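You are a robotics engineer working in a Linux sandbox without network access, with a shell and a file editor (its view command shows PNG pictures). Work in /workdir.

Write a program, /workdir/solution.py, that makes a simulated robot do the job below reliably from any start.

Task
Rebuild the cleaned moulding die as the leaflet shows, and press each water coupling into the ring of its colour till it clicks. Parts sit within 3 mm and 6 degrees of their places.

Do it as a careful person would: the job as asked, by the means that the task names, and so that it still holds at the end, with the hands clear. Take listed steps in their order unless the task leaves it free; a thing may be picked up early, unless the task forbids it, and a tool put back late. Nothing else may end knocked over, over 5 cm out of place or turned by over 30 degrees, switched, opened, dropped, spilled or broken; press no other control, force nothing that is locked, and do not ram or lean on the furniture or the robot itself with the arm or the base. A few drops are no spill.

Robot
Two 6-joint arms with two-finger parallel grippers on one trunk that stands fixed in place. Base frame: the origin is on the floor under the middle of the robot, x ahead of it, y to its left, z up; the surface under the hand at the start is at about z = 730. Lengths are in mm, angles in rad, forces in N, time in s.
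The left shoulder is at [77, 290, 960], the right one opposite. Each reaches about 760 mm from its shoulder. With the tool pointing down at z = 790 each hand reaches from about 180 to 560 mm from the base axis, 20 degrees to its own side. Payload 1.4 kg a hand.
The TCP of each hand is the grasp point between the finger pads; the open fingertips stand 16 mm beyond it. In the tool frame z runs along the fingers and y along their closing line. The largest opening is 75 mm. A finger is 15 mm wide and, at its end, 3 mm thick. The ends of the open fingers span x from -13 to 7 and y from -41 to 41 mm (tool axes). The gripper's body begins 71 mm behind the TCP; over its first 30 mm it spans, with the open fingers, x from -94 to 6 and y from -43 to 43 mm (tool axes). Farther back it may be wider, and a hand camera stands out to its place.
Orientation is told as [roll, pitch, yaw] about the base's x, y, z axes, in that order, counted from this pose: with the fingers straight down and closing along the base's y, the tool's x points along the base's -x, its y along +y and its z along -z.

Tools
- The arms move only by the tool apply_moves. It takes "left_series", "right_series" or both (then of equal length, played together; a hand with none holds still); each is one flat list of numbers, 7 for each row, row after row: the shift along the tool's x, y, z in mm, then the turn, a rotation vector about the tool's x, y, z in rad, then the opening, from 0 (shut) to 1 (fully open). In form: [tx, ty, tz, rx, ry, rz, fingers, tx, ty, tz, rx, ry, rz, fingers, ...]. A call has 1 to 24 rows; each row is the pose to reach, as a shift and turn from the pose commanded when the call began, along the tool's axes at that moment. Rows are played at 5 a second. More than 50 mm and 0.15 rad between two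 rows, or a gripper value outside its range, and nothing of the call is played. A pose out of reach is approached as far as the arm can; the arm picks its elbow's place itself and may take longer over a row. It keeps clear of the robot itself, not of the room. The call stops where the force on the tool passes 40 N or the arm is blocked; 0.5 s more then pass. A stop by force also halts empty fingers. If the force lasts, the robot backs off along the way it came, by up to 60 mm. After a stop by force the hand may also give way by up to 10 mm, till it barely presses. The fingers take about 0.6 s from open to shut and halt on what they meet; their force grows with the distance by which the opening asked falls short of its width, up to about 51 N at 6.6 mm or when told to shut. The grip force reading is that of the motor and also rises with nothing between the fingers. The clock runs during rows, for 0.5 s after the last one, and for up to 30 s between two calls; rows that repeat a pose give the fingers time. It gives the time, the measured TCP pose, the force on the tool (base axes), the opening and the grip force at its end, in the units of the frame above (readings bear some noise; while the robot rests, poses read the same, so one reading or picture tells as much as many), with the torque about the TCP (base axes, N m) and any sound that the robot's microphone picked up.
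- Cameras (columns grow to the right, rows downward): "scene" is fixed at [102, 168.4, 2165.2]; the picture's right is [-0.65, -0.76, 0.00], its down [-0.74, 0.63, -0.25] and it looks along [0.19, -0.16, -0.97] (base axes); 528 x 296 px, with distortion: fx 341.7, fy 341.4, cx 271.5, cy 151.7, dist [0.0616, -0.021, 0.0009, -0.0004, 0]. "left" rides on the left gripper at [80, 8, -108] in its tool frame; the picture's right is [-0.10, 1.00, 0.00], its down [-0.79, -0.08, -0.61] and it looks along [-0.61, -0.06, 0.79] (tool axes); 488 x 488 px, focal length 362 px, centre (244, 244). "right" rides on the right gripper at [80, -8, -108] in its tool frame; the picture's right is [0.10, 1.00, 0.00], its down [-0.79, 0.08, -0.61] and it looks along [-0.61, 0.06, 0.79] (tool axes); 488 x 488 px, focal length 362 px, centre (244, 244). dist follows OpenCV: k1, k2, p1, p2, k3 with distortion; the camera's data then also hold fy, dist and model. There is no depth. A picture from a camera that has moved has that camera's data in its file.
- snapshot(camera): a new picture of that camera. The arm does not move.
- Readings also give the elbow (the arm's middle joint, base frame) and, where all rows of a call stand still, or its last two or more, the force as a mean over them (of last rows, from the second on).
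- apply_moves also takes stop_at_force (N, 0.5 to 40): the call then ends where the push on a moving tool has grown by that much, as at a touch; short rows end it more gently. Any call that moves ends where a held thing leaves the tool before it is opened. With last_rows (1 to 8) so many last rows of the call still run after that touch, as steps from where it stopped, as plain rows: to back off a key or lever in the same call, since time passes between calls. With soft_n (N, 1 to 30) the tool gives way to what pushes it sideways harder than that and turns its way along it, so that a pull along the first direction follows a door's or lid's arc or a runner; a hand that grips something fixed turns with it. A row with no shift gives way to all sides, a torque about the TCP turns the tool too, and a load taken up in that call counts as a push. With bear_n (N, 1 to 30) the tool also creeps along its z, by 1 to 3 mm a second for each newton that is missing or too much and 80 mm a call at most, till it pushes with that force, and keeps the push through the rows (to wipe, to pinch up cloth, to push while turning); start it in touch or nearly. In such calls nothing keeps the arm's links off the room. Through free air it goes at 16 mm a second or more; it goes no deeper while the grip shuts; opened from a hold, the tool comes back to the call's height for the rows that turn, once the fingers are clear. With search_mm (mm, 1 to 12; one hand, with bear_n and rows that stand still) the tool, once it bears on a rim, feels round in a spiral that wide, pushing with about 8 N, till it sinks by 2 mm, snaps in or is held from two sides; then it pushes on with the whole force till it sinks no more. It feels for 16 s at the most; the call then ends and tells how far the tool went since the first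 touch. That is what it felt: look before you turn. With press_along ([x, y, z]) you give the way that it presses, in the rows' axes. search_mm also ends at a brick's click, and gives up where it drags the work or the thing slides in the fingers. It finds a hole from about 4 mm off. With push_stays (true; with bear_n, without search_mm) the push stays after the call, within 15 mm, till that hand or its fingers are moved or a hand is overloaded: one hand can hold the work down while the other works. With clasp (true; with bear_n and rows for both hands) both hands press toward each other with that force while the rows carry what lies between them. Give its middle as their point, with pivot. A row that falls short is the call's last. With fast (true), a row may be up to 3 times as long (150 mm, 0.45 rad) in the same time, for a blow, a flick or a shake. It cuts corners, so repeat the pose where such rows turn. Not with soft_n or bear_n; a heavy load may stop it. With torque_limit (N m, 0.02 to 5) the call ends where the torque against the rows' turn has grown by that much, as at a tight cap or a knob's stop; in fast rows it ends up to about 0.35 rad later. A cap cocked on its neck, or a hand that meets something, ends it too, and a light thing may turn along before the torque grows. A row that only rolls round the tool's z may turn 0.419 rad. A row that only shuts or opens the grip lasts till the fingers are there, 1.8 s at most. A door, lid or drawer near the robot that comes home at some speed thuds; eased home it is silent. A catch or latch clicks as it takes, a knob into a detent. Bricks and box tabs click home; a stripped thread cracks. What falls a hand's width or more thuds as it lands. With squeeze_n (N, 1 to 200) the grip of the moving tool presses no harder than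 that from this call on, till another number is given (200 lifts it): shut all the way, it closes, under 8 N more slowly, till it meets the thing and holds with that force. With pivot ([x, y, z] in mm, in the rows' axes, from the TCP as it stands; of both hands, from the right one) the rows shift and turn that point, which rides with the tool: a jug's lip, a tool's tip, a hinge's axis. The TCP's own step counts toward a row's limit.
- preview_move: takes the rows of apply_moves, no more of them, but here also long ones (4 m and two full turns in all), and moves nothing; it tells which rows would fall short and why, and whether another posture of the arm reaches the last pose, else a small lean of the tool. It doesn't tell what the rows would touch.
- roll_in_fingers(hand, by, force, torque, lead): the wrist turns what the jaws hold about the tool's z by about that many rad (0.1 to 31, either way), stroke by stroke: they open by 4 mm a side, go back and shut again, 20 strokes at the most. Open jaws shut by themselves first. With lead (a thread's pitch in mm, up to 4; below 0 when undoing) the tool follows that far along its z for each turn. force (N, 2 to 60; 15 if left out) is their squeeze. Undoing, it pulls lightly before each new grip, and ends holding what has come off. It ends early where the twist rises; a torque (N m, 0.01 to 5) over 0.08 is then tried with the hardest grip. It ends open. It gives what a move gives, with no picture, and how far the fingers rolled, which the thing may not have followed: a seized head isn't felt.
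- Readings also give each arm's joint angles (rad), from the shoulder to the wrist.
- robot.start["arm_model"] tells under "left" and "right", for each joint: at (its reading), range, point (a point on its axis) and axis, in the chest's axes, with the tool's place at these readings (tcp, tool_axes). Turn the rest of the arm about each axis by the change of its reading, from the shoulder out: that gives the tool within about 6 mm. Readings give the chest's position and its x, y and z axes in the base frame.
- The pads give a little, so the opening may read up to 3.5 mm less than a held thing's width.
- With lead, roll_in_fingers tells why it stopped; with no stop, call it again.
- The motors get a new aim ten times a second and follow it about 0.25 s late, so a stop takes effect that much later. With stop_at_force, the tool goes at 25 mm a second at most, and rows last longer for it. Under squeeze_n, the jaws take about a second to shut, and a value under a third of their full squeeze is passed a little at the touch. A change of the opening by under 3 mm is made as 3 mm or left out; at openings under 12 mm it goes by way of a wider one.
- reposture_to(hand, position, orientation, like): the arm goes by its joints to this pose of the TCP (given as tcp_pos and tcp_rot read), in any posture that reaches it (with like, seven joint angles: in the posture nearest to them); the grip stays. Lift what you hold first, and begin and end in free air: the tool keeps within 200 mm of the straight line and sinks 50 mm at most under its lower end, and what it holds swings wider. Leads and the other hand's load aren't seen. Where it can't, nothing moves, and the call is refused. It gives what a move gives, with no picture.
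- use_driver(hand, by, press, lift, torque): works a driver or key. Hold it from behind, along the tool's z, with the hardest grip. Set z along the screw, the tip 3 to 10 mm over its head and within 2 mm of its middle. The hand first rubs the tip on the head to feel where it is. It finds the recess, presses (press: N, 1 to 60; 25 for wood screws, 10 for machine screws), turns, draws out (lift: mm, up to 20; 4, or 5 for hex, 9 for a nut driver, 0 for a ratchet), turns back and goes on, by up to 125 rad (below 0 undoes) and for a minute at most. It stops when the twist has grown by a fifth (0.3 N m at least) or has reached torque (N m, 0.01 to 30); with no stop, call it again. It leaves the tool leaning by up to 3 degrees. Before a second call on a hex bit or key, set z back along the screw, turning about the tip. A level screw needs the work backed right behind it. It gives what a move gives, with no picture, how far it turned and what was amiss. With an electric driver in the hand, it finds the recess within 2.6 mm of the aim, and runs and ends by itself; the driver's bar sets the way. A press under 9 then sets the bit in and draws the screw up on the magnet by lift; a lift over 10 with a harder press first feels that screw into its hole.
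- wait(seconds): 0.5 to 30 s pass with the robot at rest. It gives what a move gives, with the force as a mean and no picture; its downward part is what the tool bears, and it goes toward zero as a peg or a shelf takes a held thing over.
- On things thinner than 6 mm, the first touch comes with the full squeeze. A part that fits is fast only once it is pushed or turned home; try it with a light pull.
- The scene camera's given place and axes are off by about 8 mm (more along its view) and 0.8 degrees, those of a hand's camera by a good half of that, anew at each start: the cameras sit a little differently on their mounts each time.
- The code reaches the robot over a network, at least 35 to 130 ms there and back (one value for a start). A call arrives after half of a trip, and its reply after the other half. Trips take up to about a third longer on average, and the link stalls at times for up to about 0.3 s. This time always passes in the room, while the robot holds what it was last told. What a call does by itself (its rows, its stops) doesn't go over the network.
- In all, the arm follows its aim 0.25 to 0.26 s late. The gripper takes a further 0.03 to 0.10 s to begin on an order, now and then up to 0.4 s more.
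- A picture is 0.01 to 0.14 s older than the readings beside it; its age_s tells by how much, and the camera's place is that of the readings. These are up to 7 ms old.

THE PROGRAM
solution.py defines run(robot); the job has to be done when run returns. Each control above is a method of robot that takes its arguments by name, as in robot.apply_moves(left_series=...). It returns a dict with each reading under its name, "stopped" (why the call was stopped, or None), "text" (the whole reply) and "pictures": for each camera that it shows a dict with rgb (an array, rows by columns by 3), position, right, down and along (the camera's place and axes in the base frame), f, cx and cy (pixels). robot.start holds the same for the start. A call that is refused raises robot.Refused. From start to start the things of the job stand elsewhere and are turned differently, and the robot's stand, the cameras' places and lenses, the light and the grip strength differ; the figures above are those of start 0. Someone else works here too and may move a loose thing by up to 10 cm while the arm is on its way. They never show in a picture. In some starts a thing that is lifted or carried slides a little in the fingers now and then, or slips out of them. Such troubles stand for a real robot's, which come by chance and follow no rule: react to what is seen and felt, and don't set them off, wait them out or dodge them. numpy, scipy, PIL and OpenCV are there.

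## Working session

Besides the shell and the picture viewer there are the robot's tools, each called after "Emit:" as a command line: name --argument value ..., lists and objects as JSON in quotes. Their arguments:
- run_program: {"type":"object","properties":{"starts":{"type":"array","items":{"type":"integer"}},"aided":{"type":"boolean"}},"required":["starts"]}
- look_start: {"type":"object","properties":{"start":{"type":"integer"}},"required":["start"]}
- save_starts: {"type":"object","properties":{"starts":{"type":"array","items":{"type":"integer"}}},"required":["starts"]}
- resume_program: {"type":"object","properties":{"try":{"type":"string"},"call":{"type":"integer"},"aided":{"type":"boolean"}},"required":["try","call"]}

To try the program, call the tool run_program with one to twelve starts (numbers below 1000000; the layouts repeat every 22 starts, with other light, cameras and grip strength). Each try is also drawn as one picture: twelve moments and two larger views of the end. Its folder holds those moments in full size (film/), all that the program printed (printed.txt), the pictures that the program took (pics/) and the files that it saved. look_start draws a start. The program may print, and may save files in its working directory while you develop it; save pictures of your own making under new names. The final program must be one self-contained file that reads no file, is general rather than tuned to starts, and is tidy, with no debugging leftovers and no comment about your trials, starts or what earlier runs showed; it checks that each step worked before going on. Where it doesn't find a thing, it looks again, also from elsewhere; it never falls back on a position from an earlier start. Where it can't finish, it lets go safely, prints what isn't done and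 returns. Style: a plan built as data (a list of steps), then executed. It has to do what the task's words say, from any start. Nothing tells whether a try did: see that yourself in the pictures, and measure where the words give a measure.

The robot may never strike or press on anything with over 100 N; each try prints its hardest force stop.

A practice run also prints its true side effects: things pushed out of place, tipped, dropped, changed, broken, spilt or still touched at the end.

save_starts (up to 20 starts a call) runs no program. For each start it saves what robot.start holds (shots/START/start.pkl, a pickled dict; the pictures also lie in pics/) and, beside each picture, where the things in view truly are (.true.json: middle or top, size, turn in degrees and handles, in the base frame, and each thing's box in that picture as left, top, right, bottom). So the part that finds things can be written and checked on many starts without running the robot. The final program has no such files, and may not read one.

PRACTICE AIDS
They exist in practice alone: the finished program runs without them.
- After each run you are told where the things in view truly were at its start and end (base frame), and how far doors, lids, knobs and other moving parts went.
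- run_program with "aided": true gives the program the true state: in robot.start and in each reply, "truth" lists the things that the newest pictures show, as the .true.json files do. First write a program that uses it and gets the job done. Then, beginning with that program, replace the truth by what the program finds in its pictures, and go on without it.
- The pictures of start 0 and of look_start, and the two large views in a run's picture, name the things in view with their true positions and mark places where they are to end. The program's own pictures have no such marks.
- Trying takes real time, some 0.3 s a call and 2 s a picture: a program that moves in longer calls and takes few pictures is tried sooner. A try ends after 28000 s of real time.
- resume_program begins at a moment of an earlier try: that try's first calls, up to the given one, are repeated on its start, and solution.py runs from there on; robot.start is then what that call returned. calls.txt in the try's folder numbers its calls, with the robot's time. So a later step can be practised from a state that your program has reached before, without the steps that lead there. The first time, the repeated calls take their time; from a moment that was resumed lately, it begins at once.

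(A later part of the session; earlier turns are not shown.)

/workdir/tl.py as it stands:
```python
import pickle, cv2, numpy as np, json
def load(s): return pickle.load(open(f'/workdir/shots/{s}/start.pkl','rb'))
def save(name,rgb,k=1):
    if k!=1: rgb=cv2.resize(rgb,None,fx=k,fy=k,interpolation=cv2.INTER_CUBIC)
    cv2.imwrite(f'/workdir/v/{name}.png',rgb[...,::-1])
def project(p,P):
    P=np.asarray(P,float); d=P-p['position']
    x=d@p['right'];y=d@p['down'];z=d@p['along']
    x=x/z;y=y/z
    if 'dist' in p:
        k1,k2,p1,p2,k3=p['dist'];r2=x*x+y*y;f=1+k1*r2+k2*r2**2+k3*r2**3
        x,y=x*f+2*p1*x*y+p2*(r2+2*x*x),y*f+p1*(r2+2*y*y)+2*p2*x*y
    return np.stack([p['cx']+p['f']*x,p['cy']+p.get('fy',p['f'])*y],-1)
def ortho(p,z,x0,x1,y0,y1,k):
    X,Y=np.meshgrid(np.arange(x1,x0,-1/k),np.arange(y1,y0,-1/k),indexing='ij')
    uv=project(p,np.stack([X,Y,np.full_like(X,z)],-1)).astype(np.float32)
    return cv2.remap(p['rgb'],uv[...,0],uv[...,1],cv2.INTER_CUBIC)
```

```bash
cd /workdir; ls; wc -l src/*.py survey_run.py dv.py
```

```text
cal0.txt
calib_run.py
dv.py
exp1.py
fing.py
fing2.py
meanpics.pkl
mounts.pkl
old
pics
probe.py
runs
shots
solution.py
src
start0
survey_run.py
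tl.py
v
  100 src/a_geom.py
  141 src/b_arm.py
  188 src/c_solids.py
   28 src/d_bench.py
   57 src/e_hand.py
  173 src/f_view.py
  146 src/h_arm.py
   45 src/i_look.py
   44 survey_run.py
   23 dv.py
  945 total
```

```bash
cd /workdir; cat src/a_geom.py src/b_arm.py src/c_solids.py
```

```text
import cv2
import numpy as np
from scipy.optimize import least_squares
from scipy.spatial.transform import Rotation

# ----------------------------------------------------------------- geometry
# Frames are 4 x 4 matrices; most helpers also take stacks of them.

EX, EY, EZ = np.eye(3)
DOWN = np.diag([-1.0, 1.0, -1.0])


def norm(v):
    return np.linalg.norm(v, axis=-1)


def unit(v):
    v = np.asarray(v, float)
    return v / np.maximum(norm(v), 1e-12)[..., None]


def cross(a, b):
    a, b = np.asarray(a), np.asarray(b)
    return a[..., [1, 2, 0]] * b[..., [2, 0, 1]] - a[..., [2, 0, 1]] * b[..., [1, 2, 0]]


def wrap(angle, period=2 * np.pi):
    return (angle + period / 2) % period - period / 2


def turn(w):
    """Rotation matrix of a rotation vector."""
    w = np.asarray(w, float)
    if w.ndim == 1:
        return cv2.Rodrigues(w)[0]
    return Rotation.from_rotvec(w.reshape(-1, 3)).as_matrix().reshape(w.shape + (3,))


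def about(axis, angle):
    return turn(np.asarray(angle, float)[..., None] * axis)


def turn_of(R):
    """Rotation vector of a rotation matrix."""
    return Rotation.from_matrix(R).as_rotvec()


def frame(R=np.eye(3), p=(0, 0, 0)):
    R, p = np.asarray(R), np.asarray(p)
    T = np.zeros(np.broadcast_shapes(R.shape[:-2], p.shape[:-1]) + (4, 4))
    T[..., :3, :3], T[..., :3, 3], T[..., 3, 3] = R, p, 1
    return T


def inv(T):
    R = np.swapaxes(T[..., :3, :3], -1, -2)
    return frame(R, -(R @ T[..., :3, 3:])[..., 0])


def apply(T, points):
    """Points given in T's axes, in outer axes."""
    points = np.asarray(points, float)
    offset = T[..., :3, 3] if T.ndim == 2 or points.ndim == 1 else T[..., None, :3, 3]
    return points @ np.swapaxes(T[..., :3, :3], -1, -2) + offset


def nudged(T, x):
    """T shifted by x[:3] and turned by x[3:] about its own origin, both in outer axes."""
    return frame(turn(x[..., 3:6]) @ T[..., :3, :3], T[..., :3, 3] + x[..., :3])


def shifted(T, d):
    return frame(T[..., :3, :3], T[..., :3, 3] + d)


def difference(A, B):
    """The nudge that takes B to A."""
    spin = turn_of(A[..., :3, :3] @ np.swapaxes(B[..., :3, :3], -1, -2))
    return np.concatenate([A[..., :3, 3] - B[..., :3, 3], spin], -1)


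def nearest_rotation(M):
    u, _, v = np.linalg.svd(M)
    return u @ v


def swing(a, b):
    """The least rotation that takes direction a to direction b."""
    axis = cross(a, b)
    return about(unit(axis) if norm(axis) > 1e-9 else unit(cross(a, [0.3, 0.9, 0.1])), np.arctan2(norm(axis), a @ b))


def tool_axes(heading, lean=0.0, roll=0.0):
    """Fingers down, the camera looking along heading; lean swings the fingertips forward."""
    return about(EZ, heading) @ about(-EY, lean) @ about(EX, roll) @ DOWN


def combinations(*ranges):
    """Every combination of the values, as one flat array for each range."""
    return [a.ravel() for a in np.meshgrid(*ranges, indexing="ij")]


# --------------------------------------------------------------- kinematics

JOINTS = [0, 1, 3, 4, 5, 6]
STIFFNESS = np.array([80.0, 80.0, 80.0, 10.0, 10.0, 10.0])     # N m / rad
OPENING = 75.0


class Chain:
    """An arm as its motors read it, in the base frame."""

    def __init__(self, start, side):
        model = start["arm_model"][side]
        chest = frame(nearest_rotation(np.array(start["chest axes"], float).T), start["chest position"])
        self.at = np.array(model["at"])[JOINTS]
        self.low, self.high = np.array(model["range"])[JOINTS].T
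        self.points = apply(chest, np.array(model["point"])[JOINTS])
        self.axes = unit(np.array(model["axis"])[JOINTS]) @ chest[:3, :3].T
        self.tool = chest @ frame(nearest_rotation(np.array(model["tool_axes"]).T), model["tcp"])
        tool, points, axes = self.links(np.array([0, 0, np.pi / 2, np.pi / 2, np.pi / 2, 0]))
        self.sign = -np.sign(axes[0, 2])
        self.shoulder = np.r_[points[0, :2], points[1, 2]]
        self.offset, self.upper = points[1, 0] - points[0, 0], points[2, 2] - points[1, 2]
        forearm = points[3] - points[2]
        self.fore, self.crook = norm(forearm), np.arctan2(forearm[2], forearm[0])
        self.drop = points[3, 2] - points[4, 2]
        self.wrist = apply(inv(tool), points[3] - self.drop * EZ)

    def links(self, q):
        """The tool's frame, and a point and a direction for each joint's axis."""
        T, points, axes = frame(p=0 * q[..., :3]), [], []
        for i, (point, axis) in enumerate(zip(self.points, self.axes)):
            points.append(apply(T, point))
            axes.append(T[..., :3, :3] @ axis)
            R = T[..., :3, :3] @ about(axis, q[..., i] - self.at[i])
            T = frame(R, points[-1] - R @ point)
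        return T @ self.tool, np.stack(points, -2), np.stack(axes, -2)

    def forward(self, q):
        return self.links(q)[0]

    def jacobian(self, q):
        T, points, axes = self.links(q)
        return np.vstack([cross(axes, T[:3, 3] - points).T, axes.T])

    def inverse(self, T):
        """Joint angles for a tool frame (elbow up); out of reach the elbow comes out stretched."""
        wrist = apply(T, self.wrist) - self.shoulder
        azimuth = np.arctan2(wrist[..., 1], wrist[..., 0])
        M = about(-EZ, azimuth) @ T[..., :3, :3] @ DOWN
        pitch, side = np.arctan2(M[..., 0, 2], M[..., 2, 2]), -np.arcsin(np.clip(M[..., 1, 2], -1, 1))
        out = norm(wrist[..., :2]) - self.offset + self.drop * np.sin(pitch)
        up = wrist[..., 2] + self.drop * np.cos(pitch)
        bend = (out ** 2 + up ** 2 - self.upper ** 2 - self.fore ** 2) / (2 * self.upper * self.fore)
        bend = np.arccos(np.clip(bend, -1, 1))
        lift = np.arctan2(out, up) - np.arctan2(self.fore * np.sin(bend), self.upper + self.fore * np.cos(bend))
        elbow = bend + self.crook
        return np.stack([-self.sign * azimuth, lift, elbow, pitch + np.pi - lift - elbow,
                         np.pi / 2 + self.sign * side, self.sign * np.arctan2(M[..., 1, 0], M[..., 1, 1])], -1)

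    def margin(self, q):
        """How far (rad) a posture is from the nearest end of a joint or from a stretched elbow."""
        ends = np.minimum(q - self.low, self.high - q).min(-1)
        return np.minimum(ends, (q[..., 2] - self.crook - 0.3) / 2)

    def weight_torques(self, q):
        """Rough gravity torques (N m); they bend the joints beyond what the motors read."""
        T, points, axes = self.links(q)
        weights = np.array([0, 1.5, 1.0, 0.5, 0.4, 0.7])[:, None] * 9.81e-3
        middles = np.concatenate([(points[..., :-1, :] + points[..., 1:, :]) / 2, apply(T, [[-35, 0, -100]])], -2)
        outer = np.triu(np.ones((6, 6)))
        return (cross(outer @ (weights * middles) - outer @ weights * points, -EZ) * axes).sum(-1)


class Calibration:
    """Where tool and camera truly are for given joint readings, learnt from pictures of the die.

    Unknowns: joint offsets, the place of the arm's foot, the camera's mount, sag and play.
    The readings are zeroed at a middle pose, so joint offsets do not shift the tool there.
    """

    SPREAD = np.r_[0.01, 0.015, 0.015, 0.1, 0.04, 0.05, 25, 25, 4, 0.012, 0.015, 0.03, [6.0] * 3, [0.007] * 3,
                   1e-4, 0.001, 0.003, 0.007, 0.01, 0.003, [0.0012] * 6]

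    def __init__(self, chain, mount, base):
        self.chain, self.nominal, self.base = chain, mount, base
        middle = chain.inverse(frame(DOWN, [390, chain.shoulder[1], 790]))
        self.zeroing = chain.jacobian(middle)[:3]
        self.x = np.zeros(len(self.SPREAD))
        self.samples, self.mounts = [], []

    def foot(self, x):
        middle = frame(p=self.chain.points[0])
        return self.base @ nudged(middle, x[6:12]) @ inv(middle)

    def mount(self, x=None):
        return nudged(self.nominal, (self.x if x is None else x)[12:18])

    def tool(self, q, trend=0.0, x=None, torques=None):
        x = self.x if x is None else x
        torques = self.chain.weight_torques(q) if torques is None else torques
        bent = q + x[:6] + x[18:24] * torques + x[24:30] * trend
        return self.foot(x) @ shifted(self.chain.forward(bent), -self.zeroing @ x[:6])

    def joints(self, tool):
        """The readings at which the tool truly stands at this frame."""
        q = self.chain.inverse(shifted(inv(self.foot(self.x)) @ tool, self.zeroing @ self.x[:6])) - self.x[:6]
        return q - self.x[18:24] * self.chain.weight_torques(q)

    def margin(self, tool):
        """The joints' room (rad) at this frame: both the true angles and the readings need it."""
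        true = inv(self.foot(self.x)) @ tool
        read = self.chain.inverse(shifted(true, self.zeroing @ self.x[:6])) - self.x[:6]
        return np.minimum(self.chain.margin(self.chain.inverse(true)), self.chain.margin(read))

    def learn(self, q, trend, camera, covariance):
        """Adds a measured camera frame with the covariance of its nudge."""
        slack = np.eye(6)
        slack[:3, 3:] = -np.cross(np.eye(3), 150 * camera[:3, 2]).T
        noise = covariance + slack @ np.diag([0.35] * 3 + [0.0013] * 3) ** 2 @ slack.T
        self.samples.append((q, trend, camera, np.linalg.inv(np.linalg.cholesky(noise))))
        self.fit()

    def learn_mount(self, mount, covariance):
        """Adds a measured frame of the camera on the tool."""
        noise = covariance + np.diag([0.15] * 3 + [0.001] * 3) ** 2
        self.mounts.append((mount, np.linalg.inv(np.linalg.cholesky(noise))))
        self.fit()

    def fit(self):
        q, trend, cameras, whiten = (np.array(column) for column in zip(*self.samples))
        torques = self.chain.weight_torques(q)

        def misfit(z):
            x = z * self.SPREAD
            misses = whiten @ difference(self.tool(q, trend, x, torques) @ self.mount(x), cameras)[..., None]
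            rows = np.concatenate([misses.ravel()] + [w @ difference(self.mount(x), m) for m, w in self.mounts])
            return np.r_[rows / (1 + (rows / 4) ** 2) ** 0.25, z]

        self.x = least_squares(misfit, self.x / self.SPREAD, max_nfev=15, ftol=1e-4).x * self.SPREAD


# ------------------------------------------------------------------- shapes
# A shape's origin is its middle and its z points up when it is fitted.
# An outline is a pair of arrays: points on edges, and the edges' directions there.

def rectangle(x, y, z, length, width, pitch=5.0):
    points, tangents = [], []
    for along, across, a, b in ((EX, EY, length, width), (EY, EX, width, length)):
        n = max(3, int(a / pitch))
        t = ((np.arange(n) + 0.5) / n - 0.5) * (a - 2)
        for sign in (-1, 1):
            points.append([x, y, z] + t[:, None] * along + sign * b / 2 * across)
            tangents.append(np.tile(along, (n, 1)))
    return np.vstack(points), np.vstack(tangents)


def circle(x, y, z, r, n=16):
    a = np.arange(n) * 2 * np.pi / n
    return np.c_[x + r * np.cos(a), y + r * np.sin(a), z + 0 * a], np.c_[-np.sin(a), np.cos(a), 0 * a]


def line(a, b, pitch):
    a, b = np.asarray(a, float), np.asarray(b, float)
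    n = max(1, round(norm(b - a) / pitch))
    return a + (np.arange(n)[:, None] + 0.5) / n * (b - a), np.tile(unit(b - a), (n, 1))


def joined(outlines):
    return tuple(np.concatenate(column) for column in zip(*outlines))


def steps(low, high, pitch):
    return np.linspace(low, high, max(2, int(np.ceil(abs(high - low) / pitch)) + 1))


class Box:
    """A block; holes are (x, y, radius) in its top."""

    def __init__(self, size, colour, holes=()):
        self.half, self.colour, self.holes = np.array(size) / 2, colour, holes
        self.height, self.reach = size[2], norm(self.half)
        self.corners = np.column_stack(combinations(*[(-h, h) for h in self.half]))
        pitch = max(3.0, max(size) / 25)
        edges = [line(a, b, pitch) for a in self.corners for b in self.corners if (a == b).sum() == 2 and (a <= b).all()]
        self.edges = joined(edges + [circle(x, y, self.half[2], r, 12) for x, y, r in holes])

    def distance(self, points):
        beyond = np.abs(points) - self.half
        return norm(np.maximum(beyond, 0)) + np.minimum(beyond.max(-1), 0)

    def span(self, origins, rays, shrink=0.0):
        """Where rays enter and leave the block, in multiples of their length."""
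        rays = np.where(np.abs(rays) < 1e-9, 1e-9, rays)
        a, b = (shrink - self.half - origins) / rays, (self.half - shrink - origins) / rays
        return np.minimum(a, b).max(-1), np.maximum(a, b).min(-1)

    def hides(self, eye, points):
        enter, leave = self.span(points, eye - points, 0.1)
        return (enter < leave) & (leave > 0) & (enter < 1)

    def outline(self, eye):
        points, tangents = self.edges
        seen = ~self.hides(eye, points)
        return points[seen], tangents[seen]

    def skin(self, pitch):
        faces = []
        for i in range(3):
            ranges = [(-h, h) if j == i else steps(-h, h, pitch) for j, h in enumerate(self.half)]
            faces.append(np.column_stack(combinations(*ranges)))
        return np.vstack(faces)


class Turned:
    """A round part; its profile lists (height, radius, colour from there on) from the bottom up."""

    def __init__(self, profile, bore=0.0):
        self.height = profile[-1][0]
        self.z = np.array([p[0] for p in profile]) - self.height / 2 + 1e-6 * np.arange(len(profile))
        self.r = np.array([p[1] for p in profile], float)
        self.colours = [p[2] for p in profile[:-1]]
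        self.reach = np.hypot(self.z, self.r).max()
        self.half = np.array([self.r.max(), self.r.max(), self.height / 2])
        rims = [circle(0, 0, z, r, int(8 + 1.6 * r)) for z, r in zip(self.z, self.r)]
        self.edges = joined(rims + [circle(0, 0, z, bore, 10) for z in self.z[[0, -1]] if bore])
        flanks = [line([r0, 0, z0], [r1, 0, z1], 2.0)
                  for z0, z1, r0, r1 in zip(self.z, self.z[1:], self.r, self.r[1:]) if z1 - z0 > 1.5]
        self.flanks = joined(flanks)
        self.corners = joined([circle(0, 0, z, r, 32) for z, r in zip(self.z, self.r)])[0]

    def radius(self, z):
        return np.interp(z, self.z, self.r)

    def distance(self, points):
        ends = np.abs(points[..., 2]) - self.height / 2
        return np.maximum(norm(points[..., :2]) - self.radius(points[..., 2]), ends)

    def hides(self, eye, points):
        rays = unit(eye - points)
        middle = -(points * rays).sum(-1)
        room = self.reach ** 2 + middle ** 2 - (points ** 2).sum(-1)
        near = (room > 0) & (middle > -np.sqrt(np.abs(room)))
        root = np.sqrt(room[near])
        first, last = np.maximum(middle[near] - root, 0), middle[near] + root
        along = first[:, None] + (last - first)[:, None] * np.linspace(0.1, 1, 20) ** 1.5
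        hidden = np.zeros(len(points), bool)
        hidden[near] = (self.distance(points[near, None] + along[..., None] * rays[near, None]) < -0.15).any(1)
        return hidden

    def outline(self, eye):
        (r, _, z), (dr, _, dz) = self.flanks[0].T, self.flanks[1].T
        cosine = (r + dr / dz * (eye[2] - z)) / max(norm(eye[:2]), 1e-6)
        pieces, grazed = [self.edges], np.abs(cosine) < 0.98
        for sign in (-1, 1):
            angle = np.arctan2(eye[1], eye[0]) + sign * np.arccos(np.clip(cosine, -1, 1))
            c, s = np.cos(angle), np.sin(angle)
            pieces.append((np.c_[r * c, r * s, z][grazed], np.c_[dr * c, dr * s, dz][grazed]))
        points, tangents = joined(pieces)
        seen = ~self.hides(eye, points)
        return points[seen], tangents[seen]

    def skin(self, pitch):
        path = np.c_[np.r_[0, self.r, 0], self.z[[0, *range(len(self.z)), -1]]]
        rings = np.vstack([a + steps(0, 1, pitch / norm(b - a))[:, None] * (b - a) for a, b in zip(path, path[1:])])
        return np.vstack([circle(0, 0, z, r, int(2 * np.pi * r / pitch) + 3)[0] for r, z in rings])


class Thing:
    """A shape at a place in the world."""

    def __init__(self, shape, pose, name=""):
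        self.shape, self.pose, self.name = shape, pose, name

    @property
    def middle(self):
        return self.pose[:3, 3]

    def distance(self, points):
        return self.shape.distance(apply(inv(self.pose), points))

    def hides(self, eye, points):
        back = inv(self.pose)
        return self.shape.hides(apply(back, eye), apply(back, points))

    def outline(self, eye):
        points, tangents = self.shape.outline(apply(inv(self.pose), eye))
        return apply(self.pose, points), tangents @ self.pose[:3, :3].T


class Heights:
    """How high things stand, seen from above in cells of a millimetre."""

    CORNER, SIZE = np.array([-340, -720]), np.array([780, 1440])

    def __init__(self, cells):
        self.cells = cells

    @classmethod
    def index(cls, points):
        cell = np.clip(np.rint(points[..., :2] - cls.CORNER).astype(int), 0, cls.SIZE - 1)
        return cell[..., 0], cell[..., 1]

    def at(self, points):
        return self.cells[self.index(points)]

    def plus(self, things):
        cells = self.cells.copy()
        for thing in things:
            if isinstance(thing.shape, Turned):
                points = apply(thing.pose, thing.shape.skin(0.7))
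                np.maximum.at(cells, self.index(points), points[:, 2])
                continue
            corners = np.rint(apply(thing.pose, thing.shape.corners))
            x, y = combinations(*[np.arange(c.min(), c.max() + 1) for c in corners.T[:2]])
            points = np.c_[x, y, 0 * x]
            enter, leave = thing.shape.span(apply(inv(thing.pose), points), thing.pose[2, :3], -0.01)
            np.maximum.at(cells, self.index(points[enter < leave]), leave[enter < leave])
        return Heights(cells)

    def grown(self, radius):
        size = 2 * radius + 1
        kernel = cv2.getStructuringElement(cv2.MORPH_ELLIPSE if radius < 8 else cv2.MORPH_RECT, (size, size))
        return Heights(cv2.dilate(self.cells, kernel))

    def headroom(self, points):
        """How far the lowest of each set of points is above what stands under it."""
        return (points[..., 2] - self.at(points)).min(-1)
```

```bash
cd /workdir; cat src/d_bench.py src/e_hand.py src/f_view.py
```

```text
# ------------------------------------------------------- the die and its bench
# The world frame is the die's: origin in the middle of its top, x towards the rings, z up.

BENCH_HEIGHT = 730.0
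MAT, TABLE = -35.0, -43.0
RINGS = [("blue", 58, 60), ("red", 58, 20), ("red", 58, -20), ("blue", 58, -60)]
LABEL = (-61, -54)


def standing(shape, x, y, z, name=""):
    return Thing(shape, frame(p=[x, y, z + shape.height / 2]), name)


DIE = standing(Box((160, 260, 35), "grey"), 0, 0, MAT)
BOARD = standing(Box((320, 840, 8), "mat"), -30, 0, TABLE)


def die_outline(filled=()):
    """The edges on the die's top, but for those of the places that are filled."""
    marks = [((0, y), rectangle(0, y, 0, 45, 45)) for y in (-60, 0, 60)]
    marks += [((0, y), rectangle(0, y, 0, 33, 19, 4)) for y in (-108, 108)]
    marks += [((x, y), circle(x, y, 0, 9.3 if x < 0 < y else 7.2)) for x in (-56, 56) for y in (-108, 108)]
    marks += [((-54, 0), circle(-54, 0, 0, 6.3))]
    free = [edge for at, edge in marks if all(norm(np.subtract(at, f[:2])) > 8 for f in filled)]
    rings = [circle(x + 0.2, y, 0, 11.25, 20) for _, x, y in RINGS]
    return joined([rectangle(0, 0, 0, 160, 260), rectangle(*LABEL, 0, 18, 48)] + rings + free)


# ------------------------------------------------------------------ the hand
# In tool axes; y is counted outwards from the pad.

FINGER_EDGE = np.array([[6.7, 24.1, -54.3], [6.7, 6.9, -13.4], [6.7, 3.7, 4.7], [6.7, 2.0, 13.6], [5.5, -0.2, 14.1],
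                        [-4.6, -0.25, 14.0], [-17.8, -0.05, 0.4], [-31.0, 0.2, -19.1], [-42.0, 0.0, -44.3]])
FINGER_TIP, FINGER_FRONT = 15.5, 7.0


def finger_back(z):
    """How far the blade of a finger spreads away from the camera."""
    return np.interp(z, [-44, -39, -28, 0, FINGER_TIP], [-95, -70, -50, -19, -4.5])


def finger_points():
    points = []
    for z in (FINGER_TIP, 12, 8, 3, -3, -10, -18, -28, -39, -44, -55):
        thickness = np.interp(z, [-54, -13, 0, FINGER_TIP], [25, 7.5, 5.2, 3])
        for x in steps(finger_back(z), FINGER_FRONT, 4 if z > 0 else 8):
            points += [[x, y, z] for y in steps(0, thickness, 9)]
    return np.array(points)


FINGER = finger_points()
PALM = np.column_stack(combinations(steps(-104, 14, 12), steps(-55, 55, 11), [-58]))
WRIST = np.column_stack(combinations([-110, -44, 22], [-65, 0, 65], [-110, -180, -250]))


def both_fingers(points, gap):
    return [(points + [0, gap / 2, 0]) * [1, side, 1] for side in (-1, 1)]


def hand_points(gap, mount):
    """Points on the outside of the hand and its camera."""
    camera = apply(mount, np.column_stack(combinations([-16, 0, 16], [-16, 0, 16], [4, -28])))
    stalk = np.column_stack(combinations(steps(10, 80, 12), [-12, 12], [-118]))
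    return np.vstack(both_fingers(FINGER, gap) + [PALM, WRIST, camera, stalk])


def finger_outline():
    edge = joined([line(a, b, 1.5) for a, b in zip(FINGER_EDGE, FINGER_EDGE[1:])])
    points, tangents = (column[edge[0][:, 2] > -36] for column in edge)
    return np.vstack(both_fingers(points, OPENING)), np.vstack(both_fingers(tangents, 0))


def hand_cover(gap, front_only):
    """Patches, in tool axes, that together cover what the hand hides from its camera.

    Only the fingers' fronts can hide a part that is between them.
    """
    front = [[FINGER_FRONT, 0, z] for z in (14.3, -54)]
    tip, root = np.vstack([FINGER_EDGE[1:5], front]), np.vstack([FINGER_EDGE[:2], front[1], [7, 0, -13.4]])
    base = [[7, 26, -54], [7, 26, -75], [7, 0, -75], [7, 0, -54], [-20, 0, -75]]
    patches = [tip, root] + ([] if front_only else [np.vstack([FINGER_EDGE[4:], [[-42, 0, -70]], front]), base])
    rail = np.column_stack(combinations([-20, 14], [-70, 70], [-64, -85]))
    return [side for patch in patches for side in both_fingers(np.array(patch), gap)] + [rail]


# ----------------------------------------------------------------- pictures

def picture_frame(picture):
    axes = np.c_[picture["right"], picture["down"], picture["along"]]
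    return frame(nearest_rotation(axes), picture["position"])


def sample(image, pixels):
    pixels = np.asarray(pixels, np.float32)
    flat = pixels.reshape(-1, 2)
    count = len(flat)
    grid = np.concatenate([flat, np.zeros((-count % 512 or 512, 2), np.float32)]).reshape(-1, 512, 2)
    values = cv2.remap(image, grid, None, cv2.INTER_LINEAR)
    return values.reshape((-1,) + image.shape[2:])[:count].reshape(pixels.shape[:-1] + image.shape[2:])


class Lens:
    """A hand camera's optics, and which of its pixels the hand leaves free."""

    def __init__(self, picture):
        self.f, self.centre = picture["f"], np.array([picture["cx"], picture["cy"]], float)
        self.size = np.shape(picture["rgb"])[:2]

    def project(self, local):
        return self.centre + self.f * local[..., :2] / np.maximum(local[..., 2:], 1.0)

    def free(self, mount, gap, front_only=False):
        mask = np.zeros(self.size, np.uint8)
        mask[3:-3, 3:-3] = 1
        for patch in hand_cover(gap, front_only):
            pixels = np.clip(self.project(apply(inv(mount), patch)), -3000, 3000)
            cv2.fillConvexPoly(mask, cv2.convexHull(np.rint(pixels).astype(np.int32)), 0)
        return cv2.erode(mask, np.ones((3, 3) if front_only else (7, 7), np.uint8)).astype(np.float32)


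class View:
    """A hand camera's picture with the camera's frame in the world."""

    def __init__(self, rgb, lens, camera, free):
        self.rgb, self.lens, self.camera, self.free = rgb, lens, camera, free
        self.smooth = cv2.GaussianBlur(np.asarray(rgb, np.float32), (0, 0), 0.8)
        self.tones = 40 * np.log(self.smooth + 25)

    @property
    def eye(self):
        return self.camera[:3, 3]

    def project(self, points, camera=None):
        camera = self.camera if camera is None else camera
        return self.lens.project((points - camera[:3, 3]) @ camera[:3, :3])

    def rays(self, pixels):
        flat = (np.asarray(pixels, float) - self.lens.centre) / self.lens.f
        return unit(np.concatenate([flat, np.ones_like(flat[..., :1])], -1)) @ self.camera[:3, :3].T

    def ground(self, pixels, z):
        rays = self.rays(pixels)
        return self.eye + rays * ((z - self.eye[2]) / np.minimum(rays[..., 2], -1e-3))[..., None]

    def sees(self, points, blockers=()):
        seen = sample(self.free, self.project(points)) > 0.99
        for thing in blockers:
            seen[seen] = ~thing.hides(self.eye, points[seen])
        return seen

    def normals(self, points, tangents):
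        pixels = self.project(points)
        along = unit(self.project(points + 0.1 * tangents) - pixels)
        return pixels, np.c_[along[:, 1], -along[:, 0]]

    def edges(self, pixels, normals, reach, least=1.0):
        """For each pixel, the offset along its normal to the likeliest edge, and its strength."""
        offsets = np.arange(-reach - 1, reach + 1.01, 0.5)
        across = pixels[:, None] + normals[:, None] * offsets[:, None]
        side = (normals[:, ::-1] * [-1, 1])[:, None]
        profile = sample(self.tones, [across + k * side for k in (-1.2, 0, 1.2)]).mean(0)
        slope = norm(profile[:, 2:] - profile[:, :-2])
        before, here, after = slope[:, :-2], slope[:, 1:-1], slope[:, 2:]
        peaks = (here >= before) & (here > after) & (here > least)
        merit = peaks * np.sqrt(np.minimum(here, 12)) * np.exp(-0.5 * (offsets[2:-2] / (0.8 * reach)) ** 2)
        pick = np.arange(len(pixels)), merit.argmax(1)
        a, b, c = before[pick], here[pick], after[pick]
        found = offsets[2:-2][pick[1]] + 0.25 * (a - c) / np.minimum(a - 2 * b + c, -1e-6)
        return np.where(peaks[pick], found, 0.0), b * peaks[pick]

    def slopes(self, points, normals, pivot):
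        """How far pixels move along their normals when the points are nudged about a pivot."""
        R = self.camera[:3, :3]
        local = (points - self.eye) @ R
        depth = local[:, 2:]
        pull = np.c_[normals, -(normals * local[:, :2]).sum(1, keepdims=True) / depth] * self.lens.f / depth
        pull = pull @ R.T
        return np.c_[pull, cross(points - pivot, pull)]


def robust_step(J, offsets, scale, stiffness, drift, noise=0.5):
    """The nudge that explains the offsets, outliers aside, against a prior; and its information."""
    x = np.zeros(J.shape[1])
    for _ in range(6):
        weights = 1 / (1 + ((offsets - J @ x) / scale) ** 2) ** 2 / noise ** 2
        information = (J.T * weights) @ J + stiffness
        x = np.linalg.solve(information, (J.T * weights) @ offsets - stiffness @ drift)
    return x, information


def align_camera(view, outline, reaches, spread=(15.0, 0.08), blockers=()):
    """Moves the view's camera till the outline lies on edges: (points matched, share, covariance)."""
    points, tangents = outline
    first = view.camera
    stiffness = np.diag(np.repeat(spread, 3) ** -2.0)
    for reach in reaches:
        seen = view.sees(points, blockers)
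        if seen.sum() < 20:
            return 0, 0.0, None
        pixels, normals = view.normals(points[seen], tangents[seen])
        offsets, strength = view.edges(pixels, normals, reach, 1.5)
        J = -view.slopes(points[seen], normals, view.eye)
        found = strength > 0
        x, information = robust_step(J[found], offsets[found], reach / 2.5, stiffness, difference(view.camera, first))
        view.camera = nudged(view.camera, x)
    matched = found & (np.abs(offsets - J @ x) < 0.6)
    return int(matched.sum()), float(matched.mean()), np.linalg.inv(information)


def colour_spots(view):
    hue, saturation, value = np.moveaxis(cv2.cvtColor(view.smooth / 255, cv2.COLOR_RGB2HSV), -1, 0)
    masks = {"blue": (hue > 205) & (hue < 255) & (saturation > 0.3),
             "red": ((hue < 16) | (hue > 340)) & (saturation > 0.42),
             "yellow": (hue > 44) & (hue < 80) & (saturation > 0.38)}
    spots = []
    for colour, mask in masks.items():
        count, _, stats, middles = cv2.connectedComponentsWithStats((mask & (value > 0.22)).astype(np.uint8))
        spots += [(colour, middles[i]) for i in range(1, count) if 30 < stats[i, 4] < 9000]
    return spots


def find_die(view):
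    """Corrects a camera frame whose height and tilt are roughly right; gives the covariance, or None."""
    marks = RINGS + [("yellow", *LABEL)]
    wanted = np.array([complex(x, y) for _, x, y in marks])
    spots = colour_spots(view)
    places = np.array([complex(*view.ground(pixel, 0.0)[:2]) for _, pixel in spots])
    alike = [[i for i, spot in enumerate(spots) if spot[0] == mark[0]] for mark in marks]
    guesses = {}
    for a, b in ((0, 1), (1, 2), (2, 3), (0, 2), (1, 3)):
        for i, j in ((i, j) for i in alike[a] for j in alike[b] if i != j):
            ratio = (places[j] - places[i]) / (wanted[b] - wanted[a])
            if not 0.6 < abs(ratio) < 1.6:
                continue
            pairs = []
            for k, options in enumerate(alike):
                misses = np.abs(places[options] - places[i] - ratio * (wanted[k] - wanted[a]))
                if options and misses.min() < (45 if k == 4 else 11):
                    pairs.append((k, options[misses.argmin()]))
            if len(pairs) >= 3:
                guesses[tuple(pairs)] = np.angle(ratio), places[i] - ratio * wanted[a]
    first, best = view.camera, (0, None, view.camera)
    for pairs, (angle, origin) in sorted(guesses.items(), key=lambda g: -len(g[0]))[:6]:
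        rough = inv(frame(turn(EZ * angle), [origin.real, origin.imag, 0])) @ first
        points = np.array([[*marks[k][1:], 0.0] for k, _ in pairs])
        pixels = np.array([spots[i][1] for _, i in pairs])
        x = least_squares(lambda x: np.r_[(view.project(points, nudged(rough, x)) - pixels).ravel() / 2,
                                          x / [80, 80, 15, 0.1, 0.1, 0.3]],
                          np.zeros(6), loss="soft_l1", x_scale=[1, 1, 1, 0.004, 0.004, 0.004]).x
        view.camera = nudged(rough, x)
        count, share, covariance = align_camera(view, die_outline(), (14, 10, 7, 5, 3, 2, 2))
        if share > 0.5 and count > max(best[0], 150):
            best = count, covariance, view.camera
    view.camera = best[2]
    return best[1]
```

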